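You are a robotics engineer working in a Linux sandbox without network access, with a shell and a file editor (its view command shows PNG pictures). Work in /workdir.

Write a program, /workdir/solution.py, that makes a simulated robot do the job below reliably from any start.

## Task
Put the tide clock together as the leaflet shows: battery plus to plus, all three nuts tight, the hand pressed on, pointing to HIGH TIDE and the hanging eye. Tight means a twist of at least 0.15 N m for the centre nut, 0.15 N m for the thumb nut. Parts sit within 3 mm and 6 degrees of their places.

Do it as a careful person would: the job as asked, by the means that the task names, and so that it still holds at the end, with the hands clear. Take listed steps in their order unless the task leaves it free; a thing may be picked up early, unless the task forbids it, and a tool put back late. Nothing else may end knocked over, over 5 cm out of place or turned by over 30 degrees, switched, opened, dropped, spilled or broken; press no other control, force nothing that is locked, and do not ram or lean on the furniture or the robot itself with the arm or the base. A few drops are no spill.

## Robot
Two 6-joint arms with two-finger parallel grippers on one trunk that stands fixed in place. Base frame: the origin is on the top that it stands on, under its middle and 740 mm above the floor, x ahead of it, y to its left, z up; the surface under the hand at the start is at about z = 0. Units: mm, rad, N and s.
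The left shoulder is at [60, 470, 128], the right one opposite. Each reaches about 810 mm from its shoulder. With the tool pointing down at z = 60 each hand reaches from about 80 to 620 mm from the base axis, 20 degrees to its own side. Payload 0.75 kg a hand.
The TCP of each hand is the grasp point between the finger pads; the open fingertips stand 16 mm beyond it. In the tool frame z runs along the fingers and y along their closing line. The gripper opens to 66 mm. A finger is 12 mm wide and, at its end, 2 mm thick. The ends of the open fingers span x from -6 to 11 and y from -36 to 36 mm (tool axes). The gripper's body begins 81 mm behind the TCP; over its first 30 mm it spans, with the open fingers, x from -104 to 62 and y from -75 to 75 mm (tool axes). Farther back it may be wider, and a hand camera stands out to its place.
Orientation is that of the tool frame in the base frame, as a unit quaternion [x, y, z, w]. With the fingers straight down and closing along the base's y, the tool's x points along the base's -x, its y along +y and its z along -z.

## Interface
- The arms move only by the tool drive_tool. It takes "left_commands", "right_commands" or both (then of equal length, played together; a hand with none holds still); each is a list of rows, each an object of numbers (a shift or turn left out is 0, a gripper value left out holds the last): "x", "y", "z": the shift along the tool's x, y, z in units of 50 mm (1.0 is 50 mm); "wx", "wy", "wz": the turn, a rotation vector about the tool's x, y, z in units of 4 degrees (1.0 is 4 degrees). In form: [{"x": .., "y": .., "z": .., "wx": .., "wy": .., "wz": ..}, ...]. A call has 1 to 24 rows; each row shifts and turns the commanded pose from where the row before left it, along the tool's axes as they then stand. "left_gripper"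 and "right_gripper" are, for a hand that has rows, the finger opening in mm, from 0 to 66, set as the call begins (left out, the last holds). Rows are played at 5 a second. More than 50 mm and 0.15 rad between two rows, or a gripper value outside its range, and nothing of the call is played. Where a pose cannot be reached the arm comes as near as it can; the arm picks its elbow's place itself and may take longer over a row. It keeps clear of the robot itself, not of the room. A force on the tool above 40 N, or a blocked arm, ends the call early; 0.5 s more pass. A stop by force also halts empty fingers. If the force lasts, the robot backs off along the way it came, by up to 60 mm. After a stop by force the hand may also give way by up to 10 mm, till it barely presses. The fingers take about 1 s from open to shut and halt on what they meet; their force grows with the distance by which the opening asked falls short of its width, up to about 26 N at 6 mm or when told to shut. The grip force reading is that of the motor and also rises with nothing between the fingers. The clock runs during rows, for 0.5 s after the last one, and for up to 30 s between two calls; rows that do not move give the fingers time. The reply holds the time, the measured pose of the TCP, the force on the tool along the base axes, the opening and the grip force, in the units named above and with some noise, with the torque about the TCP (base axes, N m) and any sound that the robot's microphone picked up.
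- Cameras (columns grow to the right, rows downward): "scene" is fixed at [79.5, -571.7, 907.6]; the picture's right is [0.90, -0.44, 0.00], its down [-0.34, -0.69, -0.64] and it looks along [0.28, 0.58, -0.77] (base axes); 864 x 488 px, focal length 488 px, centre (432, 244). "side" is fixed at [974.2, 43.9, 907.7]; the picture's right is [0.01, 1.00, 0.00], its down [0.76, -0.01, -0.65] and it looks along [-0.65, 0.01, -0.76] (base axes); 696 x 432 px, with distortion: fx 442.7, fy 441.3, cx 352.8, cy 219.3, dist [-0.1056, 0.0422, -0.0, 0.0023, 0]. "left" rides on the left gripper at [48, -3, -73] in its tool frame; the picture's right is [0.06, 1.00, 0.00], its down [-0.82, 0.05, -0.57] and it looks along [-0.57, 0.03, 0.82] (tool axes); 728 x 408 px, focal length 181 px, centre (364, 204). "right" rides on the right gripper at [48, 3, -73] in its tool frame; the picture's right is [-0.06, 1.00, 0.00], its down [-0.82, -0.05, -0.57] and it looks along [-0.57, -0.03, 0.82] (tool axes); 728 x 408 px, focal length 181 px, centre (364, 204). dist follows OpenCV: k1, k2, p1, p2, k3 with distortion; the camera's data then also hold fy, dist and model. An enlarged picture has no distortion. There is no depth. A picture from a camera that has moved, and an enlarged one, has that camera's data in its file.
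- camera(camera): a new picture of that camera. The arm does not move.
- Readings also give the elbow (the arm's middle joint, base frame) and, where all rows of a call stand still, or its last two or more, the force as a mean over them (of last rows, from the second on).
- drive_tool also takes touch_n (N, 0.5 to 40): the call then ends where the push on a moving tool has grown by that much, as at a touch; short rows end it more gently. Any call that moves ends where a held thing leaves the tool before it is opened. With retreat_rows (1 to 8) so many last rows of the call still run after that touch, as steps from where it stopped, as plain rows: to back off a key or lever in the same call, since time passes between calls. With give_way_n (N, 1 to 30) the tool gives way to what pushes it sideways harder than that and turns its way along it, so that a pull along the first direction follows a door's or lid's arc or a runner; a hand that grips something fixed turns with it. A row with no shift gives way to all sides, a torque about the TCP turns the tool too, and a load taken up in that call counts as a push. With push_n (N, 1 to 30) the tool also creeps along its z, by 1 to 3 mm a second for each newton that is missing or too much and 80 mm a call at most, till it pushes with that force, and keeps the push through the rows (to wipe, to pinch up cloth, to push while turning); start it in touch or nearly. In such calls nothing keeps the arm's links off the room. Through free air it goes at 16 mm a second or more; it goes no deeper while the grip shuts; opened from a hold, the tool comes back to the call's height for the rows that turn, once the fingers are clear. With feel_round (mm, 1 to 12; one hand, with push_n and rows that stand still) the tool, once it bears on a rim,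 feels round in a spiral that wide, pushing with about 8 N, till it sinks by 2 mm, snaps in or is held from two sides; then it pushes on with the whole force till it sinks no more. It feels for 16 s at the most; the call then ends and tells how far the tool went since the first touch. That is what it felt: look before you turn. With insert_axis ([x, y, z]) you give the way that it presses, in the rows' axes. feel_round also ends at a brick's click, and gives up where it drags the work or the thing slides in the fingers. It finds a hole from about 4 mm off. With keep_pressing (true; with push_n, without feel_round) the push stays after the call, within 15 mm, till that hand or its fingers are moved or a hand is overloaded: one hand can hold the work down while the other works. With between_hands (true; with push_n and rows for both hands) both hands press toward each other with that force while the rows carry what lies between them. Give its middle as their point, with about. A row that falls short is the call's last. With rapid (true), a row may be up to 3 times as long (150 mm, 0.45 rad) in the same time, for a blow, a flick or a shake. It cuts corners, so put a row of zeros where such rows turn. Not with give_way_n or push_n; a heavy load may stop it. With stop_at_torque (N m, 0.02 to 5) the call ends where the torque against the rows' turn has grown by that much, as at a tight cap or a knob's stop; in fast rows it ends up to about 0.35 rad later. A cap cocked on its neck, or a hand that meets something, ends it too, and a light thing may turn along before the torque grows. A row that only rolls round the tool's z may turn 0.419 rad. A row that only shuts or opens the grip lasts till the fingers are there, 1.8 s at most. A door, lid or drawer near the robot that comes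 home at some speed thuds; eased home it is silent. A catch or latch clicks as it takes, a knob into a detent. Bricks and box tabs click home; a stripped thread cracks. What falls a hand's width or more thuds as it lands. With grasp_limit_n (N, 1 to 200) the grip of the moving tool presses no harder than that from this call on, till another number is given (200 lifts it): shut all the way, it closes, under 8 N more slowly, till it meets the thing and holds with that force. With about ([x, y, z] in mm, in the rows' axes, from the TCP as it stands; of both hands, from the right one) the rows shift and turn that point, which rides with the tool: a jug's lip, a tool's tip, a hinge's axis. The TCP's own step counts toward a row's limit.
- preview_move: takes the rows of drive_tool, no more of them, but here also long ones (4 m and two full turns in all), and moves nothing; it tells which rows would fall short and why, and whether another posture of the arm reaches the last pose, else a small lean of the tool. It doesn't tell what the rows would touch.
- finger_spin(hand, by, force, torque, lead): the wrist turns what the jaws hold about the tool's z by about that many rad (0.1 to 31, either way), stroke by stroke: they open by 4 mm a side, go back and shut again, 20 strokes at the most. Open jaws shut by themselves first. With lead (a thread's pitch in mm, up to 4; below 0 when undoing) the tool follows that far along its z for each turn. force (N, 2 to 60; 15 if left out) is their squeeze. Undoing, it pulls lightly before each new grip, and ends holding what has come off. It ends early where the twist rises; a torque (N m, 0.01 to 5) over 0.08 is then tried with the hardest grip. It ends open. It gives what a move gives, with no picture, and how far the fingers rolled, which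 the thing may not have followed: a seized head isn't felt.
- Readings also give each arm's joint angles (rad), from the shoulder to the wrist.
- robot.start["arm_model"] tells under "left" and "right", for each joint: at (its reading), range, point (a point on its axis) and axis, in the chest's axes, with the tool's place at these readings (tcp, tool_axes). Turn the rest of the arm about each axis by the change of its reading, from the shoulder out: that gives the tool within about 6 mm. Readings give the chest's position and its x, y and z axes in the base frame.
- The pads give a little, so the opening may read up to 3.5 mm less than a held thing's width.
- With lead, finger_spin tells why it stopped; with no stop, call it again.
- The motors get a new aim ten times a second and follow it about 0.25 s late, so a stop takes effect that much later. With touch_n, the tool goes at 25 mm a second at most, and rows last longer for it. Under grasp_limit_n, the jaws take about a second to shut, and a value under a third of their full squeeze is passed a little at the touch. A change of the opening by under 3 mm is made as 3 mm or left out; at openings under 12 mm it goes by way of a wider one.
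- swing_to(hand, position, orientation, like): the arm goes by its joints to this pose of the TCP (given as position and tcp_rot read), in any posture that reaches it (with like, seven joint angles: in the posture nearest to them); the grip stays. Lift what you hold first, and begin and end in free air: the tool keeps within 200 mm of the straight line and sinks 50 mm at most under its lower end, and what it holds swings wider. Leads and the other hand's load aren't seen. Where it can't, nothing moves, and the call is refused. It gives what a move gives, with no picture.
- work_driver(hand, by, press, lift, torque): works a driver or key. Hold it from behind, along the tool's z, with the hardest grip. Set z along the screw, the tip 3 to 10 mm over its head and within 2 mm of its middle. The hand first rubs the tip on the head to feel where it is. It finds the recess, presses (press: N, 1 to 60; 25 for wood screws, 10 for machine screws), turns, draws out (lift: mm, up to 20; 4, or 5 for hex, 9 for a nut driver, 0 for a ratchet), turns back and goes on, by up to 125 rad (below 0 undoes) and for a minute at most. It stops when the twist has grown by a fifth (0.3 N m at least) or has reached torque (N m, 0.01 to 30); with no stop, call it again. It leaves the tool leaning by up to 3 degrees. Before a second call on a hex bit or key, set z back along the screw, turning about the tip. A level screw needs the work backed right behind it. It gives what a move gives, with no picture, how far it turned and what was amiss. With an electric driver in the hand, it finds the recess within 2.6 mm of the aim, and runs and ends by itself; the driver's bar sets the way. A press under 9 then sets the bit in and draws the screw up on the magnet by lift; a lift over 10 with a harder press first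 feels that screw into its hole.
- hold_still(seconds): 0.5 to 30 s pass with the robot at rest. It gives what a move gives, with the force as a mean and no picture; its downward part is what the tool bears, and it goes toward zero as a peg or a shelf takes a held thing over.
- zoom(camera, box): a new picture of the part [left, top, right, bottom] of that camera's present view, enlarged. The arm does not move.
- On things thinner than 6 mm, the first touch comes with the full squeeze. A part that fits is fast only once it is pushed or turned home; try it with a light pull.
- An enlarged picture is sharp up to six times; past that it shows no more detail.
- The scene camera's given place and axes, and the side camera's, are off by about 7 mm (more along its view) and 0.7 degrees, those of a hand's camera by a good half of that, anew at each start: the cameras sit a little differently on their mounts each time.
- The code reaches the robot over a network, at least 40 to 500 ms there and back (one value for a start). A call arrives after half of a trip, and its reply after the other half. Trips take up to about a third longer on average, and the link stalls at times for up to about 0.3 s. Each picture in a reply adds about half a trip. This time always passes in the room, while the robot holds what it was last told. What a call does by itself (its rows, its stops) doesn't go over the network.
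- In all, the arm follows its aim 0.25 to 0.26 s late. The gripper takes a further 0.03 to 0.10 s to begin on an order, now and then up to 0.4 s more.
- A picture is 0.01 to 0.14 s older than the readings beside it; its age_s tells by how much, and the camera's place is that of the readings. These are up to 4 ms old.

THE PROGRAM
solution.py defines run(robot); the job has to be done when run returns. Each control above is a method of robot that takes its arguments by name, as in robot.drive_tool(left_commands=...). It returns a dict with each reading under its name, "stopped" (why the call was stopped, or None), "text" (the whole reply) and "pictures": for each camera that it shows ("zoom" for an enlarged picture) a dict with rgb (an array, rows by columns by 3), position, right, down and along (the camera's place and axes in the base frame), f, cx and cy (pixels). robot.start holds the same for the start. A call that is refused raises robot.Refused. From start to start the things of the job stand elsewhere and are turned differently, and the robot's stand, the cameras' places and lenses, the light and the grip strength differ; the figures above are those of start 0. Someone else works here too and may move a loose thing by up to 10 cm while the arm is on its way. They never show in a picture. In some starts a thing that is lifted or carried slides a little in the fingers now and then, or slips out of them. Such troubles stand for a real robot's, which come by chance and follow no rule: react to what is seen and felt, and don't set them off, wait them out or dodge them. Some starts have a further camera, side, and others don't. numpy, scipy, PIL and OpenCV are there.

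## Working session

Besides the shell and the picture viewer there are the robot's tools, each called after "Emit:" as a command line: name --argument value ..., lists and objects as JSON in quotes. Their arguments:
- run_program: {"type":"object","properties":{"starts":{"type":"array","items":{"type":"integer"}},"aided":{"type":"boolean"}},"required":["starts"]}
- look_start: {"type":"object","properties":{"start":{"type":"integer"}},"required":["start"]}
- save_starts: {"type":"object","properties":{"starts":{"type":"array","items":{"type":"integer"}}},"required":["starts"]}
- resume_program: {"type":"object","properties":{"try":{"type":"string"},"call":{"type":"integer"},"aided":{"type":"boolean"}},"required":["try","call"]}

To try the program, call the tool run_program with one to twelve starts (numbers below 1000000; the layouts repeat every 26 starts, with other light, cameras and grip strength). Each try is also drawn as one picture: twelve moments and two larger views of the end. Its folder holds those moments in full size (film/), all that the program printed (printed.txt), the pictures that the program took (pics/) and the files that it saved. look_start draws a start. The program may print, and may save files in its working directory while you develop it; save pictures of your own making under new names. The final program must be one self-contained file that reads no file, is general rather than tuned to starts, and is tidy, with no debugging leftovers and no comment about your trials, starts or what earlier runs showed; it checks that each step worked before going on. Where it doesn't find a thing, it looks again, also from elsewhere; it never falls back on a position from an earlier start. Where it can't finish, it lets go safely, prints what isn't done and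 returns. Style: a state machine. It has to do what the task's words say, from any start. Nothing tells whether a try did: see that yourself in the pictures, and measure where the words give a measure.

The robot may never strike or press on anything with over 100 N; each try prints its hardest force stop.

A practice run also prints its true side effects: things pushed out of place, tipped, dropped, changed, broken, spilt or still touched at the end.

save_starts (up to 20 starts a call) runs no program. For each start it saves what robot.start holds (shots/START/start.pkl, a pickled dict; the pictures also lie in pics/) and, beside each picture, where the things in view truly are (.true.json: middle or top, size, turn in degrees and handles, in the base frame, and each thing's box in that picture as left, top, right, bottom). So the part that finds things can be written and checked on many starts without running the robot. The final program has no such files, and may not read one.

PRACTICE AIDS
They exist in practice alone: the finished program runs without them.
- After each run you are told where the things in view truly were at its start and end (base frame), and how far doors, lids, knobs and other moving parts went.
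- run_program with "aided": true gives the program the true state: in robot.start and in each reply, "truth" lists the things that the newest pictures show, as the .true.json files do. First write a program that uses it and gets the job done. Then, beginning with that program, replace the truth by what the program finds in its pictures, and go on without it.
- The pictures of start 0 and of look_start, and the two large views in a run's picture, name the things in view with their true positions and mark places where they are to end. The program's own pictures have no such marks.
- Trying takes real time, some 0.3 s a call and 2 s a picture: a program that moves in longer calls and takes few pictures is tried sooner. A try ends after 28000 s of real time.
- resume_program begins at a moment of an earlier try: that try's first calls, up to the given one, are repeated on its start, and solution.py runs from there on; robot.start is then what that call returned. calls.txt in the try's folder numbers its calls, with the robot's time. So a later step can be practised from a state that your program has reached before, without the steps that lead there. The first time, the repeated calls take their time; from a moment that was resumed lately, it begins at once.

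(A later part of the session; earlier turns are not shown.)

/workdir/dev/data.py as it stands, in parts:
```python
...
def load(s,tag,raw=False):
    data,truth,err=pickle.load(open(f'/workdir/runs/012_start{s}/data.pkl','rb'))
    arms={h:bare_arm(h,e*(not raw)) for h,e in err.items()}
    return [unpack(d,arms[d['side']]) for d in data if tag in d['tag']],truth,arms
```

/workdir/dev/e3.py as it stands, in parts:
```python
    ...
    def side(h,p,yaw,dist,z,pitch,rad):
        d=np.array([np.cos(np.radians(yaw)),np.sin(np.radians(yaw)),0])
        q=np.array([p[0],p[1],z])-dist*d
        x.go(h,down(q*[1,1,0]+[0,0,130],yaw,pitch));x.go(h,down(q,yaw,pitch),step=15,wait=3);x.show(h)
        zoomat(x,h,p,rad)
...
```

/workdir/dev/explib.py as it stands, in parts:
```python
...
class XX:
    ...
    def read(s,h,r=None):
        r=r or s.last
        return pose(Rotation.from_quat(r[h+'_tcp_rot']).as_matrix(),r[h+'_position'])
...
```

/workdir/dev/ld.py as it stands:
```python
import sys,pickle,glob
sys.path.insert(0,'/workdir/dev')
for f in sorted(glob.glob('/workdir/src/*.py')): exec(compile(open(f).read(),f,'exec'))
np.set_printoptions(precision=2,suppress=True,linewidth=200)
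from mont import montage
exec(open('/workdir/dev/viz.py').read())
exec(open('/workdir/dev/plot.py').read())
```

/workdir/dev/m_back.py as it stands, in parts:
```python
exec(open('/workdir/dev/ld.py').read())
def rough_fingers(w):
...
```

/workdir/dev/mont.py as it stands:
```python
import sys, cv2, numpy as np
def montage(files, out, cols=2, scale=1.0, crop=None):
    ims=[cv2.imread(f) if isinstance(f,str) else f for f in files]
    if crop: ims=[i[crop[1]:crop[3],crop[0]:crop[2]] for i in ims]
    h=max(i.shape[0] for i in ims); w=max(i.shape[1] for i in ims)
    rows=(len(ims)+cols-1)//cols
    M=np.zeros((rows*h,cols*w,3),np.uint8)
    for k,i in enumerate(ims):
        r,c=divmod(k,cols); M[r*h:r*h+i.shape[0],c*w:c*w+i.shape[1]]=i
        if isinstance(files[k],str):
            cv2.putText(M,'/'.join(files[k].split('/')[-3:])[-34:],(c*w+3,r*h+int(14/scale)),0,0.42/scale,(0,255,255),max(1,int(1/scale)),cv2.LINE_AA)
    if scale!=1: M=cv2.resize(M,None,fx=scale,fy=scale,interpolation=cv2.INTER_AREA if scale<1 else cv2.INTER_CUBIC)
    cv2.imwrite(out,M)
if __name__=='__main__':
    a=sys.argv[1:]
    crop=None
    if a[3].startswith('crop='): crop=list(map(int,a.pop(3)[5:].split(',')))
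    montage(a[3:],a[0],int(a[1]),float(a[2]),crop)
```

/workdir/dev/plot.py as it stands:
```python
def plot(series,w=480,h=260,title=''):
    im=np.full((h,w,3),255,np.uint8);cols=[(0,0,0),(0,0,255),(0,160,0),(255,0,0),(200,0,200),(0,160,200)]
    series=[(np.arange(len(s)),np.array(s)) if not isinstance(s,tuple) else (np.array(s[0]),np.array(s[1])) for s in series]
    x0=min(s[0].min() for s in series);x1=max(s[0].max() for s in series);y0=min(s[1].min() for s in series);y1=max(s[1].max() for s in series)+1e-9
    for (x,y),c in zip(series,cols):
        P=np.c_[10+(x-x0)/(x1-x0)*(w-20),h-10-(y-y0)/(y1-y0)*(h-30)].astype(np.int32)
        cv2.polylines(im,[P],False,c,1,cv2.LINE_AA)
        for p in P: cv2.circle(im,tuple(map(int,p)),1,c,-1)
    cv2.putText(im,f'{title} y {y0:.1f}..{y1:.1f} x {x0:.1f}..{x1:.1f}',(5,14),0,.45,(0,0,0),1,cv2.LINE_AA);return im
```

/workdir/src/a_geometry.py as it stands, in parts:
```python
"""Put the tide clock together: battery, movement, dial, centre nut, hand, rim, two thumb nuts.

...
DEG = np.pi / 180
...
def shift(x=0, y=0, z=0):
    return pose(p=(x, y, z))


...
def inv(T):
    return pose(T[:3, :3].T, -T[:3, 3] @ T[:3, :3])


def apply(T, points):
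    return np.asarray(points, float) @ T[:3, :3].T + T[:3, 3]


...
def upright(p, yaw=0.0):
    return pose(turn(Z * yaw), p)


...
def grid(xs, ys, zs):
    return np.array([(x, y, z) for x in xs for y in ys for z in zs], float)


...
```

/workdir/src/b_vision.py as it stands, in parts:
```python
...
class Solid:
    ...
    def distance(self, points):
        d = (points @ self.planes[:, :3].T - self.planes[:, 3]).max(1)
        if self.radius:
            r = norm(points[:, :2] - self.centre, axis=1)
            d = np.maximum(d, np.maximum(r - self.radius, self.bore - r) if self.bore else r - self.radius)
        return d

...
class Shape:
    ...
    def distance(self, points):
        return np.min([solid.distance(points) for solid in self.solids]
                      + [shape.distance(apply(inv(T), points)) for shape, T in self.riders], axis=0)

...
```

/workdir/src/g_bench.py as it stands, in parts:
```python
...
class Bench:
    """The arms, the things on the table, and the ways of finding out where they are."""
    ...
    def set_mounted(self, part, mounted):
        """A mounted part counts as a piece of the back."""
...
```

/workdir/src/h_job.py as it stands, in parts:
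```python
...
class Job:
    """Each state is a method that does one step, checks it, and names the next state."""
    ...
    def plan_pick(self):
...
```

```bash
cd /workdir; ls -la . dev tmp 2>/dev/null | head -120; grep -n "longest\|can't lift a load" solution.py; md5sum solution.py; for d in runs/*; do n=$(find $d -type f | wc -l); [ $n -gt 0 ] && echo -n "$(basename $d):$n "; done
```

```text
.:
total 160
drwxr-xr-x   9 agent agent   4096 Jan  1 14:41 .
drwxr-xr-x  22 root  root    4096 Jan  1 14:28 ..
-rw-r--r--   1 agent agent     27 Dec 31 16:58 .gitignore
drwxr-xr-x   2 agent agent   4096 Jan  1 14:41 dev
-rwxr-xr-x   1 agent agent    219 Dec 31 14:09 lg.sh
-rw-r--r--   1 agent agent    184 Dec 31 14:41 lx.sh
-rwxr-xr-x   1 agent agent    263 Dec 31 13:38 mk.sh
drwxr-xr-x   2 agent agent   4096 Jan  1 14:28 pics
drwxr-xr-x 165 agent agent   4096 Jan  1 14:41 runs
drwxr-xr-x  35 agent agent   4096 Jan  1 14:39 shots
-rw-r--r--   1 agent agent 103991 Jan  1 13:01 solution.py
drwxr-xr-x   2 agent agent   4096 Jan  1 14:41 src
drwxr-xr-x   3 agent agent   4096 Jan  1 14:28 start0
drwxr-xr-x  11 agent agent   4096 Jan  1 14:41 tmp

dev:
total 216
drwxr-xr-x 2 agent agent 4096 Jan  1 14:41 .
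drwxr-xr-x 9 agent agent 4096 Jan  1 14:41 ..
-rw-r--r-- 1 agent agent  900 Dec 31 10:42 c1.py
-rw-r--r-- 1 agent agent 1872 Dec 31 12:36 c2.py
-rw-r--r-- 1 agent agent 1119 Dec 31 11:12 c3.py
-rw-r--r-- 1 agent agent  750 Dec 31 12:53 data.py
-rw-r--r-- 1 agent agent  897 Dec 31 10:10 e1.py
-rw-r--r-- 1 agent agent 1248 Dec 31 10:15 e2.py
-rw-r--r-- 1 agent agent 1898 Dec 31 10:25 e3.py
-rw-r--r-- 1 agent agent 1238 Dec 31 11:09 e4.py
-rw-r--r-- 1 agent agent 2629 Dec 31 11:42 e5.py
-rw-r--r-- 1 agent agent 2005 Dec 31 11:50 e6.py
-rw-r--r-- 1 agent agent 2460 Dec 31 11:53 e7.py
-rw-r--r-- 1 agent agent 4158 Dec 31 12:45 e8.py
-rw-r--r-- 1 agent agent  358 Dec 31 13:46 ed.py
-rw-r--r-- 1 agent agent 2481 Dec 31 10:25 explib.py
-rw-r--r-- 1 agent agent 5072 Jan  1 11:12 harness.py
-rw-r--r-- 1 agent agent 3722 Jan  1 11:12 hooks.py
-rw-r--r-- 1 agent agent  672 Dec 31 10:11 kin0.py
-rw-r--r-- 1 agent agent  314 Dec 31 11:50 ld.py
-rw-r--r-- 1 agent agent 2179 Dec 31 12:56 m2.py
-rw-r--r-- 1 agent agent 1419 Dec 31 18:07 m3.py
-rw-r--r-- 1 agent agent 1499 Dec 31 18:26 m4.py
-rw-r--r-- 1 agent agent 2938 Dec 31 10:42 m_back.py
-rw-r--r-- 1 agent agent 1689 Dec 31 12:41 m_fing.py
-rw-r--r-- 1 agent agent 4398 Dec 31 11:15 m_parts.py
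-rw-r--r-- 1 agent agent  977 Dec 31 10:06 mont.py
-rw-r--r-- 1 agent agent 1117 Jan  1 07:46 off.py
-rw-r--r-- 1 agent agent  772 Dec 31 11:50 plot.py
-rw-r--r-- 1 agent agent  645 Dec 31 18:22 s_sink.py
-rw-r--r-- 1 agent agent  775 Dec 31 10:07 showtruth.py
-rw-r--r-- 1 agent agent  829 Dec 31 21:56 t_close.py
-rw-r--r-- 1 agent agent  931 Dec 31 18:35 t_det.py
-rw-r--r-- 1 agent agent  801 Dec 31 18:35 t_fix.py
-rw-r--r-- 1 agent agent  508 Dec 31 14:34 t_k.py
-rw-r--r-- 1 agent agent  969 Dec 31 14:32 t_k2.py
-rw-r--r-- 1 agent agent  993 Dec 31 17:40 t_load.py
-rw-r--r-- 1 agent agent 1404 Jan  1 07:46 t_load2.py
-rw-r--r-- 1 agent agent  682 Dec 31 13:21 t_mos.py
-rw-r--r-- 1 agent agent  694 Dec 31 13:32 t_mov.py
-rw-r--r-- 1 agent agent  945 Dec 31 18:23 t_nut.py
-rw-r--r-- 1 agent agent  668 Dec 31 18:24 t_nut2.py
-rw-r--r-- 1 agent agent  453 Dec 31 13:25 t_peg.py
-rw-r--r-- 1 agent agent 1521 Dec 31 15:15 t_plan.py
-rw-r--r-- 1 agent agent  920 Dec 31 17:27 t_track.py
-rw-r--r-- 1 agent agent 1006 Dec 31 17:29 t_track2.py
-rw-r--r-- 1 agent agent 3438 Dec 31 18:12 viz.py
-rw-r--r-- 1 agent agent  993 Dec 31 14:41 x1.py
-rw-r--r-- 1 agent agent  738 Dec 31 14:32 x2.py
-rw-r--r-- 1 agent agent  971 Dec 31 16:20 x3.py
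-rw-r--r-- 1 agent agent  761 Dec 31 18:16 x4.py

tmp:
total 5228
drwxr-xr-x 11 agent agent    4096 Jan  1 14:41 .
drwxr-xr-x  9 agent agent    4096 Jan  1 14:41 ..
-rw-r--r--  1 agent agent  562270 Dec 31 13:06 a.png
-rw-r--r--  1 agent agent     414 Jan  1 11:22 a.txt
-rw-r--r--  1 agent agent 1384030 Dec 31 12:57 b.png
-rw-r--r--  1 agent agent     386 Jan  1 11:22 b.txt
-rw-r--r--  1 agent agent     715 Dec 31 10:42 back.pkl
-rw-r--r--  1 agent agent  980534 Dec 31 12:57 c.png
-rw-r--r--  1 agent agent   12374 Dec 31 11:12 cal_1_left.pkl
-rw-r--r--  1 agent agent   12374 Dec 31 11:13 cal_1_right.pkl
-rw-r--r--  1 agent agent   12374 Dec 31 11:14 cal_2_left.pkl
-rw-r--r--  1 agent agent    7538 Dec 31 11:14 cal_2_right.pkl
-rw-r--r--  1 agent agent   13180 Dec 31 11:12 cal_3_left.pkl
-rw-r--r--  1 agent agent    6732 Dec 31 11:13 cal_3_right.pkl
-rw-r--r--  1 agent agent   13180 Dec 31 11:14 cal_4_left.pkl
-rw-r--r--  1 agent agent    5120 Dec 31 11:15 cal_4_right.pkl
-rw-r--r--  1 agent agent   61299 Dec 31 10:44 calib.pkl
-rw-r--r--  1 agent agent   12540 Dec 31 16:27 ed1.py
-rw-r--r--  1 agent agent  311371 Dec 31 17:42 l0.png
-rw-r--r--  1 agent agent  311414 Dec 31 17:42 l1.png
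-rw-r--r--  1 agent agent  344104 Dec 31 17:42 l2.png
-rw-r--r--  1 agent agent  343962 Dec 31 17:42 l3.png
-rw-r--r--  1 agent agent  305350 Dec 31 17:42 l4.png
-rw-r--r--  1 agent agent  305066 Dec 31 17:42 l5.png
-rw-r--r--  1 agent agent  191340 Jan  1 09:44 m.png
-rw-r--r--  1 agent agent     736 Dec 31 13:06 o1
-rw-r--r--  1 agent agent    1151 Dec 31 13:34 o1.txt
-rw-r--r--  1 agent agent     736 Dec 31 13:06 o2
-rw-r--r--  1 agent agent     250 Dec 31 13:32 o2.txt
-rw-r--r--  1 agent agent    8618 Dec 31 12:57 poses_battery.pkl
-rw-r--r--  1 agent agent    8288 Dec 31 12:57 poses_centre nut.pkl
drwxr-xr-x  2 agent agent    4096 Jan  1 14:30 src_024
drwxr-xr-x  2 agent agent    4096 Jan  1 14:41 src_026
drwxr-xr-x  2 agent agent    4096 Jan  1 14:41 src_028
drwxr-xr-x  2 agent agent    4096 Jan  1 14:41 src_029
drwxr-xr-x  2 agent agent    4096 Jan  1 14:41 src_030
drwxr-xr-x  2 agent agent    4096 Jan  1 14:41 src_036
drwxr-xr-x  2 agent agent    4096 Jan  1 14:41 src_037a
drwxr-xr-x  2 agent agent    4096 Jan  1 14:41 src_039
drwxr-xr-x  2 agent agent    4096 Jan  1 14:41 src_041
-rw-r--r--  1 agent agent     648 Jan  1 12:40 t.py
-rw-r--r--  1 agent agent    1032 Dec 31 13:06 v.py
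1164:        Far out, the shoulder can't lift a load till the forearm is up and the hand hangs straight.
2200:            longest = min(0.1 + 0.06 * len(twists), 0.4)
2201:            arm.twist(np.clip((TIGHT + 0.03 - twists[-1]) / TWIST_RATE, 0.08, longest), NUT_AXLE)
61eed3c7bab1db6ed09b8f46dc090e1b  solution.py
002_start0:5 003_start0:5 004_start0:5 005_start0:4 006_start0:4 006_start26:4 007_start1:5 007_start2:5 007_start3:5 007_start4:5 012_start26:6 012_start27:6 012_start28:6 012_start29:6 012_start30:6 012_start31:6 012_start32:6 012_start33:6 012_start34:6 012_start35:6 012_start36:6 012_start37:6 013_start0:52 013_start2:61 014_start1:203 014_start2:187 014_start3:104 014_start4:147 015_start26:174 015_start3:165 016_start26:24 017_start26:29 018_start26:6 019_start26:6 020_start26:24 021_start26:51 021_start27:122 021_start28:260 021_start29:268 022_start28:6 023_start28:6 024_start26:496 024_start27:553 024_start28:659 024_start29:470 025_start26:5 025_start27:5 
```

Emit:
look_start --start 70

```text
t: 0.0
left_position: [294.3, 298.0, 332.3]
left_tcp_rot: [0.0, 1.0, 0.003, -0.003]
left_wrist_force: [0.8, -0.3, -0.8]
left_moment: [0.01, 0.02, 0.01]
left_grip_width: 66.1
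left_grasp_force: 0.0
left_joint angles: [0.634, -0.166, 0.0, 1.403, 0.0, 1.915, 0.632]
left_elbow: [67.1, 465.2, 433.9]
right_position: [352.1, -43.0, 219.0]
right_tcp_rot: [-0.001, 1.0, -0.006, -0.004]
right_wrist_force: [0.0, -0.4, 0.1]
right_moment: [-0.01, 0.0, 0.01]
right_grip_width: 66.1
right_grasp_force: 0.1
right_joint angles: [0.97, 0.684, 0.0, 0.56, 0.0, 1.911, 0.969]
right_elbow: [193.1, -274.8, 322.9]
chest position: [-0.0, 0.0, 128.0]
chest axes: [[1.0, 0.0004, 0.0], [-0.0004, 1.0, 0.0], [0.0, 0.0, 1.0]]
pictures: runs/042_start70/pics/000_scene.png, runs/042_start70/pics/000_right.png, runs/042_start70/pics/000_left.png, runs/042_start70/pics/000_side.png
```

```bash
cd /workdir; cat src/d_search.py; cat dev/t_plan.py; cat dev/showtruth.py; ls shots/0 shots/0/pics
```

```text
# ------------------------------------------------------- recognising things

TABLE_LOW, TABLE_HIGH = np.array([-30, -620]), np.array([700, 740])
LEDGES = (0, 18, 38)        # heights at which a dropped part may lie: the table, the back, the dial
CLEAR = 0.6                 # a fit of this merit leaves no doubt
TABLE_GREEN = np.array([0.93, 1, 0.865])


def tint(name, rgb, level):
    """How well colours, from 0 to 1, answer to a name; `level` is the table's brightness."""
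    if name[0] == "-":
        return 1 - tint(name[1:], rgb, level)
    r, g, b = np.moveaxis(np.log(rgb + 8), -1, 0)
    red, yellow, light = r - g, g - b, rgb[..., 1] / level
    return {"table": lambda: ramp(yellow - red, 0.06, 0.13) * ramp(red, 0.06, 0.01) * ramp(light, 1.75, 1.5),
            "grey": lambda: ramp(abs(yellow - red), 0.2, 0.1) * ramp(abs(red + yellow - 0.1), 0.4, 0.25),
            "red": lambda: ramp(red - yellow, 0.15, 0.4),
            "blue": lambda: ramp(red + yellow, 0, -0.15),
            "warm": lambda: np.maximum(ramp(red + yellow, 0.22, 0.42) * ramp(yellow, 0.12, 0.24), ramp(r, 5.4, 5.5)),
            "brass": lambda: np.maximum(ramp(yellow - red, 0.15, 0.3) * ramp(yellow, 0.22, 0.35), ramp(g, 5.4, 5.5)),
            "wood": lambda: ramp(red, 0.17, 0.28) * ramp(abs(yellow - red), 0.3, 0.17),
            "dark": lambda: ramp(light, 1.05, 0.65),
            "light": lambda: ramp(light, 0.85, 1.15)}[name]()


def colour_gains(views):
    """The gains that undo a camera's colour cast, judged by the table's green."""
    rgb = np.concatenate([cv2.blur(view.rgb, (5, 5))[::6, ::6].reshape(-1, 3) for view in views]) + 1.0
    ratios = rgb / rgb[:, 1:2]
    gains = TABLE_GREEN / np.median(np.r_[ratios[(ratios.prod(1) < 0.92) & (rgb[:, 1] > 60)], [TABLE_GREEN]], axis=0)
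    return gains / gains.min()


def table_level(view):
    rgb = view.smooth[::6, ::6].reshape(-1, 3)
    green = rgb[tint("table", rgb, 255) > 0.5, 1]
    return np.median(np.r_[green[green > 50], np.full(100, 120.0)])


class TopView:
    """A view redrawn as seen from above, true to scale at one height. Rows run along x."""

    def __init__(self, view, level, cell, low=None, high=None):
        if low is None:
            corners = view.on_level(grid([0, 1], [0, 1], [0])[:, :2] * view.size, level)[:, :2]
            low, high = (np.clip(c, TABLE_LOW, TABLE_HIGH) for c in (corners.min(0), corners.max(0)))
        self.bounds = low, high
        x, y = np.meshgrid(*(np.arange(a, b + cell, cell) for a, b in zip(low, high)), indexing="ij")
        self.points = np.dstack([x, y, 0 * x + level])
        pixels = view.project(self.points).astype(np.float32)
        blur = 0.4 * cell * view.f / max(view.T[2, 3] - level, 60)
        source = cv2.GaussianBlur(view.smooth, (0, 0), blur) if blur > 0.8 else view.smooth
        self.rgb = cv2.remap(source, pixels, None, cv2.INTER_LINEAR, borderMode=cv2.BORDER_REPLICATE)
        u, v = np.meshgrid(*(np.arange(0, n, 8) for n in view.size))
        clear = view.shows(view.on_level(np.c_[u.ravel(), v.ravel()], level), border=-1).reshape(u.shape)
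        self.shown = cv2.remap(clear.astype(np.float32), pixels / 8, None, cv2.INTER_LINEAR) > 0.99

    def edges(self, directions=8):
        """For each direction across an edge, how clearly such an edge passes near each cell."""
        gx, gy = (cv2.Sobel(self.rgb, cv2.CV_32F, *order, scale=1 / 8) for order in ((0, 1), (1, 0)))
        xx, yy, xy = ((a * b).sum(2) for a, b in ((gx, gx), (gy, gy), (gx, gy)))
        power = xx + yy + 1e-6
        clear = self.shown * power / (power + 12)
        return [cv2.dilate(clear * ramp(((xx - yy) * np.cos(a) + 2 * xy * np.sin(a)) / power, 0.55, 0.9),
                           np.ones((2, 2))) for a in angles(directions)]


class Canvas(TopView):
    """A top view split into layers, of edges and of a part's colours, to try the part's poses on."""

    def __init__(self, view, part, level, cell, *bounds):
        super().__init__(view, level, cell, *bounds)
        self.part, self.cell, self.eye, self.pad = part, cell, view.T[:3, 3], int(part.extent * 1.3 / cell) + 2
        self.middle, brightness = view.on_level(view.size / 2, level), table_level(view)
        layers = self.edges() + [np.where(self.shown, tint(name, self.rgb, brightness), 0.25)
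                                 for name, _ in part.patches]
        self.layers = np.pad(np.array(layers, np.float32), [(0, 0)] + 2 * [(self.pad, self.pad)])

    def probes(self, T):
        """Groups of the part's points, each point after the number of the layer that should show it."""
        part, eye = self.part, self.eye - self.middle
        points, tangents = part.shape.seen_from(apply(inv(T), eye))
        points, tangents = apply(T, points), tangents @ T[:3, :3].T
        near = np.flatnonzero(np.abs(points[:, 2]) < (60 if part.is_nut or part.fallen(T) else 6))
        some = near[np.linspace(0, len(near) - 1, 48).astype(int)]
        sight = eye - points[some]
        along = tangents[some] - sight * tangents[some, 2:] / sight[:, 2:]
        direction = np.round(np.arctan2(along[:, 0], -along[:, 1]) * 8 / np.pi) % 8
        return [np.c_[direction, points[some]],
                *(np.c_[np.full(len(p), 8 + i), apply(T, p)] for i, (_, p) in enumerate(part.patches_at(T)))]

    def scores(self, blocks, groups):
        """How well the probes match at each cell; the cells of a block share their perspective."""
        sight = self.eye - self.points[tuple(blocks[:, blocks.shape[1] // 2].T)][:, None]
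        strides, score = np.array(self.layers.strides) // 4, 1
        for group in groups:
            p = group[:, 1:]
            seen = (p - (sight - p) * p[:, 2:] / (sight - p)[..., 2:])[..., :2]
            cells = np.round(seen / self.cell).clip(-self.pad, self.pad).astype(int) + self.pad
            offsets = group[:, 0].astype(int) * strides[0] + cells @ strides[1:]
            score = score * (self.layers.take((blocks @ strides[1:])[..., None] + offsets[:, None]).mean(2) + 0.1)
        return score

    def blocks(self, centres, count, step):
        around = step * (np.argwhere(np.ones((count, count))) - count // 2)
        return np.clip(centres[:, None] + around, 0, np.array(self.shown.shape) - 1)

    def tiles(self, count, step):
        """Blocks that cover all that is shown, and any gaps in it that are smaller than the part."""
        size, cover = count * step, cv2.morphologyEx(np.uint8(self.shown), cv2.MORPH_CLOSE, np.ones((self.pad,) * 2))
        return self.blocks(size * np.argwhere(cover[::size, ::size]), count, step)

    def promising(self, poses):
        """Blocks around the places that best match a blend of all the poses."""
        rng, tiles = np.random.default_rng(0), self.tiles(3, 2)
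        blend = [rng.choice(np.concatenate(group), 64) for group in zip(*map(self.probes, poses))]
        rough = np.zeros(self.shown.shape, np.float32)
        rough[tuple(tiles.T)] = self.scores(tiles, blend).T
        peaks = np.argwhere((rough > 0) & (rough == cv2.dilate(rough, np.ones((9, 9)))))
        return self.blocks(peaks[np.argsort(-rough[tuple(peaks.T)])[:40]], 9, 1)


def likely_poses(views, part, count, guise=0, lift=0.0):
    """Where the part's outline and colours match best in all views at once: (score, [poses]) for each place."""
    poses, level = part.guises[guise], part.level + lift
    cell = part.extent / 22 if guise and len(views) > 1 else max(1.25, part.extent / (25 if guise else 60))
    first = Canvas(views[0], part, level, cell)
    canvases = [first] + [Canvas(view, part, level, cell, *first.bounds) for view in views[1:]]
    blocks = first.tiles(9, 1) if first.shown.sum() < 12000 * len(views) else first.promising(poses)
    table = np.prod([[canvas.scores(blocks, canvas.probes(T)).ravel() for T in poses] for canvas in canvases], axis=0)
    places, found = blocks.reshape(-1, 2), []
    while len(found) < count and table.size and table.max() > 0:
        near = norm(places - places[table.max(0).argmax()], axis=1) < 8
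        ranks = np.argsort(-table[:, near].max(1))[:5]
        spots = first.points[tuple(places[near][table[ranks][:, near].argmax(1)].T)]
        found.append((table.max(), [shift(*p) @ poses[i] for i, p in zip(ranks, spots)]))
        table[:, near] = 0
    return found


def colour_match(views, part, T):
    """How well the part's patches show their colours, from 0 to 1."""
    marks = []
    for name, patch in part.patches_at(T):
        points = apply(T, patch)
        seen = [tint(name, v.sample(v.project(points)), table_level(v))[v.shows(points)] for v in views]
        marks.append((np.concatenate(seen).sum() + 0.25) / (sum(map(len, seen)) + 0.5))
    return np.prod(ramp(np.array(marks), -0.15, 0.6))


def jittered(T, mm, degrees, count=6):
    """T and some poses around it, for a fit to start from."""
    steps = np.random.default_rng(int(10 * mm)).normal(size=(count, 6)) * np.repeat([mm, degrees * DEG], 3)
    return [T] + [nudge(T, step) for step in steps]


def merit(views, part, found):
    """How well edges and colours bear a fit out. Nuts mirror their surroundings: close up, edges decide."""
    if not found.count:
        return 0.0
    tested, colours = found.count / found.share, colour_match(views, part, found.T)
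    edges = found.count / (tested + 15) * (found.balance if part.grasps else 1)
    if len(views) == 1:
        return edges * colours
    facing = sum(len(part.shape.seen_from(apply(inv(found.T), view.T[:3, 3]))[0]) for view in views)
    plausible = ramp(tested / min(facing, 600), 0.2, 0.5) * ramp(part.lowest(found.T), -7, -3)
    return plausible * edges * (0.9 + 0.1 * colours if part.is_nut else colours)


def best_fit(views, part, guesses, prior=spread(8, 12)):
    """The merit of the best fit from any of the guesses, and its pose."""
    fits = [fit(views, part.shape, guess, prior, max(4, part.extent / 12)) for guess in guesses]
    return max(((merit(views, part, found), found.T) for found in fits), key=itemgetter(0))


def close_fit(views, part, guess, lifts=(0,)):
    """The part in close views: as it is thought to lie, or else anyhow at one of these heights."""
    def search(guesses, guise, lift):
        places = [place for step in (-4, 0, 4) for place in likely_poses(views, part, 2, guise, lift + step)]
        places.sort(key=itemgetter(0), reverse=True)
        mark, T = best_fit(views, part, guesses + [T for _, poses in places[:3] for T in poses] or [guess])
        for mm, degrees in ((2.5, 6), (1.2, 2)):
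            mark, T = best_fit(views, part, jittered(T, mm, degrees))
        return mark, T

    fallen = int(part.fallen(guess))
    lift = part.lowest(guess) - BOARD_TOP / 2 if fallen else apply(guess, part.face)[2] - part.level
    best = search([guess], fallen, max(lift, 0))
    for lift, guise in product(lifts, range(len(part.guises))):
        if best[0] < CLEAR:
            best = max(best, search([], guise, lift), key=itemgetter(0))
    if 0.25 < best[0] < CLEAR + 0.1 and not part.is_nut:
        middle = apply(best[1], part.face)
        turns = [upright(middle, a) @ shift(*-middle) @ best[1] for a in angles(36)]
        best = max(best, best_fit(views, part, turns), key=itemgetter(0))
    for mm in (4, 2, 1):
        if 0.25 < best[0] < CLEAR + 0.15:
            best = max(best, best_fit(views, part, jittered(best[1], mm, 1.5 * mm, 8)), key=itemgetter(0))
    return best


def candidates(views, part, count=6, lifts=()):
    """Poses at which the views may show the part, the best first, with their marks.

    Given heights to look at, it is also looked for as it may lie after a fall.
    """
    found = []
    for lift, guise in product(lifts, range(len(part.guises))) if lifts else [(0, 0)]:
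        places = [(*place, view) for view in views for place in likely_poses([view], part, 4, guise, lift)]
        places.sort(key=itemgetter(0), reverse=True)
        for score, poses, view in places[:count]:
            if score > 0.3 * places[0][0]:
                mark, T = best_fit([view], part, poses, spread(4, 8))
                found.append((mark * score ** 0.25, T))
    found.sort(key=itemgetter(0), reverse=True)
    return [(mark, T) for i, (mark, T) in enumerate(found)
            if all(norm((apply(T, part.face) - apply(U, part.face))[:2]) > 16 for _, U in found[:i])]
exec(open('/workdir/dev/off.py').read())
import json
job=ck('015_start26','202_');b=job.bench
def truths(s):
    T={}
    for f in glob.glob(f'shots/{s}/pics/*.true.json'):
        for t in json.load(open(f))['things']: T[(t['name'],tuple(t.get('centre',[0])))]=t
    return list(T.values())
def setup(s,upto):
    tr=truths(s);g=lambda n:[t for t in tr if t['name'].endswith(n)]
    for a in b.arms: a.set_errors(a.errors*0);a.held=None
    t=g('back')[0];b.back.T=upright((*t['centre'][:2],0),(t['yaw']+90)*DEG)@shift(-8.5)
    t=(g('leaflet')+[dict(centre=[600,110,0])])[0];b.leaflet.T=upright((*t['centre'][:2],0),0)@shift(-95)
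    for bo,t in zip(b.boards,g('board')): bo.T=upright((*t['centre'][:2],0),(t['yaw']+90)*DEG)
    for p in b.parts: p.T=None
    b.back.shape.riders=[(p.shape,p.seats[0]) for p in b.parts[:upto]]
    t=g('rim')[0];b.parts[5].T=upright((*t['centre'][:2],8),(t['yaw']+90)*DEG) if upto<=5 else None
    for p,t in zip(b.parts[6:],g('thumb nut')): p.T=upright(np.array(t['centre'])-6.5*Z)
if __name__=='__main__':
  for s in range(13):
    setup(s,5);p=b.parts[5];t0=time.time();pl=mounting_plan(b,p,p.T)
    print(s,round(pl.cost,2),pl.arm and (pl.arm.side,round(pl.grasp.lean/DEG),apply(inv(b.back.T)@pl.place@pl.grasp.T,(2,0,16)),pl.arm.joints_for(p.T@pl.grasp.T),pl.arm.joints_for(pl.place@pl.grasp.T)),round(time.time()-t0,1))
    setup(s,6)
    print('    nuts',[[round(float(min(strain(a,b.back.T@se@n.grasps[0].T,31,[n]) for se in n.seats)),1) for a in b.arms] for n in b.parts[6:]])
import json,glob,pickle,sys
import numpy as np
for s in map(int,sys.argv[1:]):
    d=pickle.load(open(f'shots/{s}/start.pkl','rb'))
    T={}
    for f in glob.glob(f'shots/{s}/pics/*.true.json'):
        for t in json.load(open(f))['things']:
            T[(t['name'],tuple(t.get('centre',[0])))]=t
    print('==',s,list(d['pictures']),d['left_position'],d['right_position'],d['chest position'])
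    for c in d['pictures']:
        p=d['pictures'][c]
        if c in('scene','side','left'): print('   cam',c,p['position'],p['along'],p['f'],p['rgb'].shape,p.get('dist'))
    print('  ','; '.join(f"{k[0].replace('tide ','').replace('clock ','')} {[int(x) for x in t['centre']]} y{t.get('yaw',0):.0f}"+(f" T{t['tilt']}" if t.get('tilt') else '') for k,t in sorted(T.items())))
shots/0:
pics
start.pkl

shots/0/pics:
000_left.json
000_left.png
000_left.true.json
000_right.json
000_right.png
000_right.true.json
000_scene.json
000_scene.png
000_scene.true.json
000_side.json
000_side.png
000_side.true.json
```

```bash
cd /workdir; python3 dev/mont.py tmp/m.png 2 1 runs/042_start70/pics/000_scene.png runs/042_start70/pics/000_left.png runs/042_start70/pics/000_side.png; ls runs/042_start70/pics
```

```text
000_left.json
000_left.png
000_right.json
000_right.png
000_scene.json
000_scene.png
000_side.json
000_side.png
```

View /workdir/tmp/m.png

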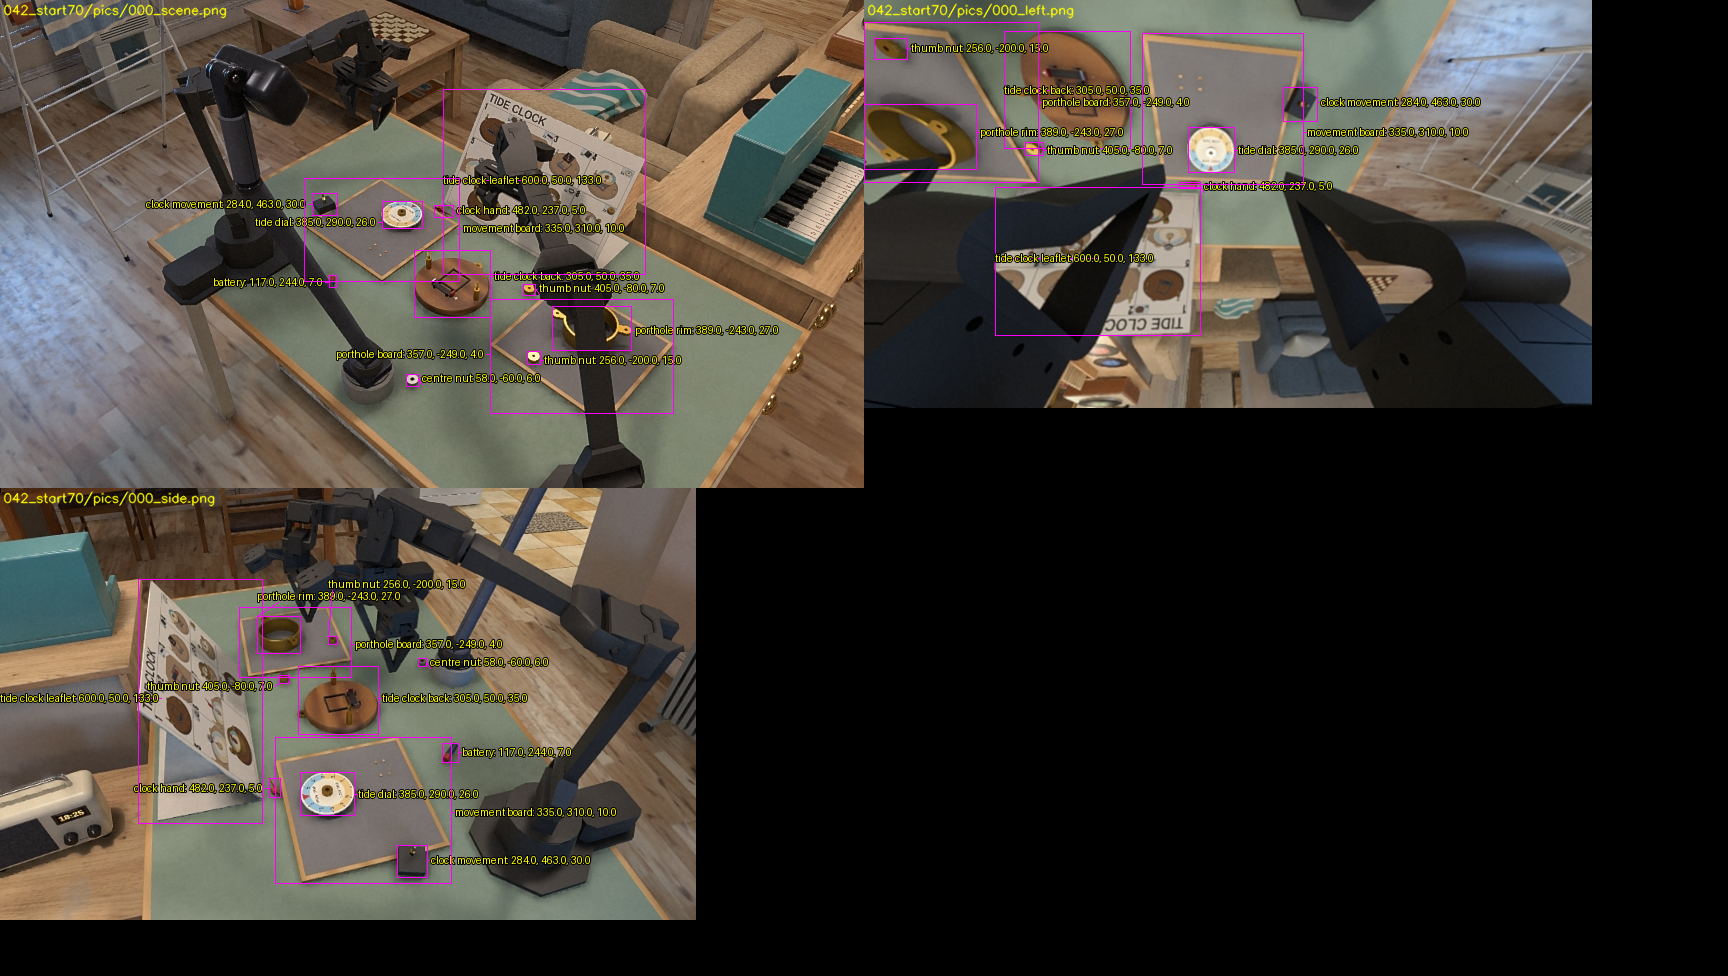

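Emit:
save_starts --starts '[13,14,15,16,17,18,19,20,21,22,23,24,25,70]'

```text
shots/13: start.pkl, pics/000_scene.true.json, pics/000_right.true.json, pics/000_left.true.json, pics/000_side.true.json
shots/14: start.pkl, pics/000_scene.true.json, pics/000_right.true.json, pics/000_left.true.json, pics/000_side.true.json
shots/15: start.pkl, pics/000_scene.true.json, pics/000_right.true.json, pics/000_left.true.json, pics/000_side.true.json
shots/16: start.pkl, pics/000_scene.true.json, pics/000_right.true.json, pics/000_left.true.json, pics/000_side.true.json
shots/17: start.pkl, pics/000_scene.true.json, pics/000_right.true.json, pics/000_left.true.json, pics/000_side.true.json
shots/18: start.pkl, pics/000_scene.true.json, pics/000_right.true.json, pics/000_left.true.json, pics/000_side.true.json
shots/19: start.pkl, pics/000_scene.true.json, pics/000_right.true.json, pics/000_left.true.json, pics/000_side.true.json
shots/20: start.pkl, pics/000_scene.true.json, pics/000_right.true.json, pics/000_left.true.json, pics/000_side.true.json
shots/21: start.pkl, pics/000_scene.true.json, pics/000_right.true.json, pics/000_left.true.json, pics/000_side.true.json
shots/22: start.pkl, pics/000_scene.true.json, pics/000_right.true.json, pics/000_left.true.json, pics/000_side.true.json
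shots/23: start.pkl, pics/000_scene.true.json, pics/000_right.true.json, pics/000_left.true.json, pics/000_side.true.json
shots/24: start.pkl, pics/000_scene.true.json, pics/000_right.true.json, pics/000_left.true.json, pics/000_side.true.json
shots/25: start.pkl, pics/000_scene.true.json, pics/000_right.true.json, pics/000_left.true.json, pics/000_side.true.json
shots/70: start.pkl, pics/000_scene.true.json, pics/000_right.true.json, pics/000_left.true.json, pics/000_side.true.json
```

```bash
cd /workdir; cat > dev/lay.py <<'E'
exec(open('/workdir/dev/ld.py').read())
import json,time,types
cv2.setNumThreads(1)
def truths(s):
    T={}
    for f in glob.glob(f'/workdir/shots/{s}/pics/*.true.json'):
        for t in json.load(open(f))['things']: T[(t['name'],tuple(t.get('centre',[0])))]=t
    return list(T.values())
def layout(s):
    rob=types.SimpleNamespace(start=pickle.load(open(f'/workdir/shots/{s}/start.pkl','rb')))
    b=Bench(rob);tr=truths(s);g=lambda n:[t for t in tr if t['name'].endswith(n)]
    up=lambda t,z=0:upright((*t['centre'][:2],z),(t['yaw']+90)*DEG)
    b.back.T=up(g('back')[0])@shift(-8.5)
    t=(g('leaflet')+[dict(centre=[600,b.back.T[1,3],0],yaw=-90)])[0];b.leaflet.T=up(t)@shift(-87.5)
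    for bo,t in zip(b.boards,g('board')): bo.T=up(t)
    ba,mo,di,cn,ha,ri,t1,t2=b.parts
    def put(p,t,dx,dz):
        p.T=up(t,t['centre'][2])@shift(-dx,0,-dz)
    for p,n,k,dx,dz in((mo,'movement',0,9,24.5),(di,'dial',0,0,5.5),(cn,'centre nut',0,0,5.5),(ha,'hand',0,12,5.5),(ri,'rim',0,0,19),(t1,'thumb nut',0,0,6.5),(t2,'thumb nut',1,0,6.5)):
        if len(g(n))>k: put(p,g(n)[k],dx,dz)
    if g('battery'): t=g('battery')[0];ba.T=upright(t['centre'],t['yaw']*DEG)@ba.flat
    def free_spots(radius):
        P=grid(range(-30,700,16),range(-620,740,16),[0]);ok=(P[:,0]<680-radius)&(P[:,0]>-20+radius)&(abs(P[:,1]-60)<660-radius)
        for t in b.things:
            if t.T is None: continue
            if t in b.boards:
                d=t.shape.distance(apply(inv(t.T),P-[0,0,1]));L=apply(inv(t.T),P)
                e=np.maximum(abs(L[:,0])-130,abs(L[:,1])-135);ok&=(e>radius)|(e<-radius-8);P[e<0,2]=8
            else: ok&=np.min([t.shape.distance(apply(inv(t.T),P*[1,1,0]+h*Z)) for h in(3,10,22)],axis=0)>radius
        return P[ok]
    b.free_spots=free_spots
    return b
def mount(b,p):
    p.T=b.back.T@p.seats[0];b.set_mounted(p,True)
def plan_for(b,p):
    j=Job.__new__(Job);j.bench,j.part,j.visits=b,p,Counter()
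    try: j.plan_pick()
    except Trouble: pass
    return j.plan
def desc(pl): return f"{pl.cost:.1f}"+(f"{pl.arm.side[0]}{'' if pl.seat is not None else 'R'}{round(pl.grasp.lean/DEG) or ''}" if pl.arm else '')
E
cat > dev/t_all.py <<'E'
exec(open('/workdir/dev/lay.py').read())
for s in map(int,sys.argv[1:]):
    b=layout(s);out=[]
    for p in list(b.parts):
        out.append(p.name[:3]+' '+(desc(plan_for(b,p)) if p.T is not None else '?'));mount(b,p)
    print(s,' | '.join(out),flush=True)
E
(python3 dev/t_all.py $(seq 0 12) > tmp/a.txt 2>&1 &  python3 dev/t_all.py $(seq 13 25) 70 > tmp/b.txt 2>&1; wait); cat tmp/a.txt tmp/b.txt; python3 -c "
exec(open('dev/lay.py').read())
for t in truths(70):
    if any(k in t['name'] for k in ('board','hand','leaflet','back')): print({k:v for k,v in t.items() if k!='box'})"
```

```text
0 bat 0.4l | mov 0.2l | dia 0.1l | cen 0.0rR | han 0.1l | rim 2.7r-10 | thu 0.1rR | thu 0.0rR
1 bat 0.4l | mov 0.2l | dia 0.1l | cen 2.4rR-20 | han 0.3l | rim 0.1r | thu 0.0r | thu 0.0rR
2 bat 0.5l | mov 0.3l | dia 0.1l | cen 0.7l | han 0.2l | rim 1.4r | thu 1.3rR-10 | thu 0.8rR
3 bat 1.5l | mov 0.2l | dia 0.0l | cen 0.0l | han 0.2l | rim 0.0rR | thu 0.4rR | thu 2.4rR-20
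4 bat 1.0l | mov 0.2l | dia 0.1l | cen 1.3lR10 | han 0.1l | rim 1.4r | thu 1.7lR10 | thu 0.4rR
5 bat 0.6l | mov 0.2l | dia 0.1l | cen 1.9lR10 | han 0.4l | rim 1.4r | thu 1.1lR10 | thu 0.0rR
6 bat 0.4l | mov 3.5l-20 | dia 0.1l | cen 0.0l | han 0.2l | rim 1.5r | thu 1.7l | thu 1.3rR10
7 bat 0.4l | mov 0.1l | dia 0.1l | cen 0.0l | han 0.2l | rim 1.8r10 | thu 0.1rR | thu 0.0rR
8 bat 0.4l | mov 0.3l | dia 0.1l | cen 0.0l | han 0.1l | rim 0.5r | thu 0.0rR | thu 0.0rR
9 bat 0.4l | mov 0.2l | dia 0.1l | cen 0.0rR | han 0.3l | rim 0.2r | thu 0.0r | thu 0.0rR
10 bat 0.4l | mov 0.2l | dia 0.0l | cen 0.0rR | han 4.1l-20 | rim 2.2r20 | thu 0.4rR | thu 0.7rR
11 bat 0.9l | mov 0.2l | dia 0.1l | cen 0.0l | han 0.2l | rim 1.2r | thu 0.7rR | thu 0.0rR
12 bat 0.4l | mov 0.3l | dia 0.1l | cen 0.2l | han 0.3l | rim 2.9r20 | thu 1.2rR-10 | thu 0.0rR
13 bat 0.9l | mov 0.3l | dia 0.1l | cen 1.6rR | han 0.3l | rim 1.2r | thu 2.1rR-10 | thu 0.0rR
14 bat 0.6l | mov 0.3l | dia 0.1l | cen 0.3l | han 1.2l | rim 0.7r | thu 0.0rR | thu 0.0rR
15 bat 5.8l-20 | mov 0.2l | dia 0.1l | cen 1.8lR10 | han 0.2l | rim 1.4r | thu 0.1rR | thu 0.0rR
16 bat 1.8l-10 | mov 0.2l | dia 0.0l | cen 0.9l | han 0.2l | rim 2.1r10 | thu 0.0rR | thu 0.0rR
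17 bat 0.5l | mov 0.2l | dia 0.1l | cen 2.1rR-10 | han 0.2l | rim 2.4r20 | thu 0.0rR | thu 0.0rR
18 bat 0.6l | mov 0.2l | dia 0.1l | cen 2.3rR-10 | han inf | rim 0.2r | thu 0.0r | thu 0.0rR
19 bat 1.0l | mov 0.9l | dia 0.1l | cen 0.0l | han 0.3l | rim 0.1rR | thu 1.6l | thu 0.0rR
20 bat 1.4l | mov 0.3l | dia 0.0l | cen 1.4l | han 1.5l-10 | rim 2.6r20 | thu 0.0rR | thu 0.0rR
21 bat 0.6l | mov 0.2l | dia 0.1l | cen 1.2lR10 | han 0.2l | rim 1.5r | thu 0.0rR | thu 0.0rR
22 bat 0.6l | mov 4.0l-32 | dia 0.1l | cen 0.0l | han 0.3l | rim 2.1r10 | thu 2.0rR20 | thu 0.0rR
23 bat 1.0l | mov 2.0l-10 | dia 0.1l | cen 0.0l | han 0.1l | rim 2.8r20 | thu 0.0rR | thu 0.0rR
24 bat 0.6l | mov 0.2l | dia 0.1l | cen 0.0l | han 0.3l | rim 3.0r20 | thu 0.6rR | thu 2.3l
25 bat 1.3l | mov 0.2l | dia 0.1l | cen 0.0l | han 0.3l | rim 1.4r | thu 1.0rR10 | thu 0.0rR
70 bat 0.6l | mov 0.2l | dia 0.1l | cen 2.3rR-10 | han inf | rim 0.2r | thu 0.0r | thu 0.0rR
{'name': 'tide clock back', 'centre': [305.0, 50.0, 35.0], 'size': [166.0, 182.0, 70.0], 'yaw': -90.0, 'tilt': 0, 'foot_top_z': [0.0, 70.0]}
{'name': 'clock hand', 'centre': [482.0, 237.0, 5.0], 'size': [14.0, 56.0, 11.0], 'yaw': -77.0, 'tilt': 90, 'foot_top_z': [-6.0, 16.0]}
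{'name': 'tide clock leaflet', 'centre': [600.0, 50.0, 133.0], 'size': [420.0, 193.0, 265.0], 'yaw': -90.0, 'tilt': 0, 'foot_top_z': [0.0, 265.0]}
{'name': 'porthole board', 'centre': [357.0, -249.0, 4.0], 'size': [270.0, 260.0, 8.0], 'yaw': -90.0, 'tilt': 0, 'foot_top_z': [0.0, 8.0]}
{'name': 'movement board', 'centre': [335.0, 310.0, 10.0], 'size': [270.0, 260.0, 20.0], 'yaw': -90.0, 'tilt': 0, 'foot_top_z': [0.0, 20.0]}
```

```bash
cd /workdir; python3 - <<'E'
exec(open('dev/lay.py').read())
for s in list(range(26))+[70]:
    print(s,[(t['name'][-9:],t['centre'],t['yaw'],t['tilt'],t['foot_top_z']) for t in truths(s) if t.get('tilt') and any(k in t['name'] for k in('hand','nut','movement','dial','rim','battery'))])
for s in (18,70):
  for f in glob.glob(f'shots/{s}/pics/*.true.json'):
    for t in json.load(open(f))['things']:
        if 'hand' in t['name']: print(f,t)
E
```

```text
0 [(' movement', [254.0, 509.0, 30.0], -166.0, 14, [0.0, 61.0]), ('battery', [348.0, 264.0, 15.0], 18.0, 9, [7.0, 23.0])]
1 [(' movement', [318.0, 473.0, 31.0], -133.0, 13, [0.0, 62.0]), ('battery', [114.0, 243.0, 7.0], -57.0, 9, [-1.0, 15.0])]
2 [('thumb nut', [476.0, -155.0, 9.0], -35.0, 21, [-3.0, 20.0])]
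3 [(' movement', [348.0, 537.0, 31.0], -27.0, 13, [0.0, 62.0]), ('battery', [196.0, 308.0, 13.0], -168.0, 18, [-1.0, 27.0]), ('thumb nut', [181.0, -161.0, 10.0], 48.0, 36, [-5.0, 25.0])]
4 [('entre nut', [327.0, -26.0, 10.0], -18.0, 49, [-5.0, 25.0])]
5 [('battery', [304.0, 236.0, 15.0], 95.0, 9, [7.0, 23.0]), ('entre nut', [183.0, -53.0, 10.0], 88.0, 46, [-4.0, 24.0])]
6 [(' movement', [202.0, 471.0, 30.0], 124.0, 11, [0.0, 61.0])]
7 [(' movement', [288.0, 516.0, 29.0], -95.0, 12, [0.0, 59.0]), ('thumb nut', [188.0, -301.0, 11.0], -66.0, 48, [-5.0, 26.0])]
8 [('battery', [206.0, 328.0, 15.0], -59.0, 9, [7.0, 23.0])]
9 [(' movement', [331.0, 512.0, 29.0], -138.0, 13, [0.0, 59.0]), ('battery', [216.0, 327.0, 15.0], 4.0, 9, [7.0, 23.0])]
10 [('thumb nut', [196.0, -236.0, 10.0], 118.0, 39, [-5.0, 25.0]), ('thumb nut', [197.0, -168.0, 9.0], 70.0, 26, [-4.0, 22.0])]
11 [('thumb nut', [194.0, -127.0, 9.0], -49.0, 23, [-4.0, 22.0])]
12 [('battery', [136.0, 286.0, 7.0], -64.0, 144, [-3.0, 17.0])]
13 [(' movement', [416.0, 552.0, 29.0], 62.0, 9, [0.0, 59.0]), ('battery', [215.0, 335.0, 15.0], -178.0, 9, [7.0, 23.0]), ('entre nut', [314.0, -67.0, 9.0], -134.0, 35, [-4.0, 23.0]), ('thumb nut', [193.0, -266.0, 10.0], -148.0, 43, [-5.0, 26.0])]
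14 [('lock hand', [349.0, 533.0, 12.0], 136.0, 18, [0.0, 25.0])]
15 [('entre nut', [347.0, -13.0, 10.0], 58.0, 51, [-5.0, 25.0])]
16 [('battery', [193.0, 351.0, 15.0], -77.0, 9, [7.0, 23.0])]
17 [('entre nut', [370.0, -37.0, 10.0], -81.0, 47, [-3.0, 23.0])]
18 [(' movement', [284.0, 463.0, 30.0], -17.0, 12, [0.0, 60.0]), ('lock hand', [482.0, 237.0, 5.0], -77.0, 90, [-6.0, 16.0])]
19 []
20 []
21 [('entre nut', [190.0, -71.0, 10.0], -51.0, 49, [-5.0, 24.0])]
22 []
23 []
24 [('battery', [334.0, 264.0, 15.0], 86.0, 9, [7.0, 23.0])]
25 [('battery', [198.0, 308.0, 13.0], -2.0, 15, [0.0, 27.0])]
70 [(' movement', [284.0, 463.0, 30.0], -17.0, 12, [0.0, 60.0]), ('lock hand', [482.0, 237.0, 5.0], -77.0, 90, [-6.0, 16.0])]
shots/18/pics/000_side.true.json {'name': 'clock hand', 'centre': [482.0, 237.0, 5.0], 'size': [14.0, 56.0, 11.0], 'yaw': -77.0, 'tilt': 90, 'foot_top_z': [-6.0, 16.0], 'box': [423, 200, 429, 217]}
shots/18/pics/000_scene.true.json {'name': 'clock hand', 'centre': [482.0, 237.0, 5.0], 'size': [14.0, 56.0, 11.0], 'yaw': -77.0, 'tilt': 90, 'foot_top_z': [-6.0, 16.0], 'box': [312, 195, 336, 214]}
shots/18/pics/000_right.true.json {'name': 'clock hand', 'centre': [482.0, 237.0, 5.0], 'size': [14.0, 56.0, 11.0], 'yaw': -77.0, 'tilt': 90, 'foot_top_z': [-6.0, 16.0]}
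shots/18/pics/000_left.true.json {'name': 'clock hand', 'centre': [482.0, 237.0, 5.0], 'size': [14.0, 56.0, 11.0], 'yaw': -77.0, 'tilt': 90, 'foot_top_z': [-6.0, 16.0], 'box': [235, 132, 267, 142]}
shots/70/pics/000_side.true.json {'name': 'clock hand', 'centre': [482.0, 237.0, 5.0], 'size': [14.0, 56.0, 11.0], 'yaw': -77.0, 'tilt': 90, 'foot_top_z': [-6.0, 16.0], 'box': [269, 290, 280, 309]}
shots/70/pics/000_scene.true.json {'name': 'clock hand', 'centre': [482.0, 237.0, 5.0], 'size': [14.0, 56.0, 11.0], 'yaw': -77.0, 'tilt': 90, 'foot_top_z': [-6.0, 16.0], 'box': [434, 205, 453, 217]}
shots/70/pics/000_right.true.json {'name': 'clock hand', 'centre': [482.0, 237.0, 5.0], 'size': [14.0, 56.0, 11.0], 'yaw': -77.0, 'tilt': 90, 'foot_top_z': [-6.0, 16.0], 'box': [511, 174, 548, 184]}
shots/70/pics/000_left.true.json {'name': 'clock hand', 'centre': [482.0, 237.0, 5.0], 'size': [14.0, 56.0, 11.0], 'yaw': -77.0, 'tilt': 90, 'foot_top_z': [-6.0, 16.0], 'box': [315, 182, 336, 188]}
```

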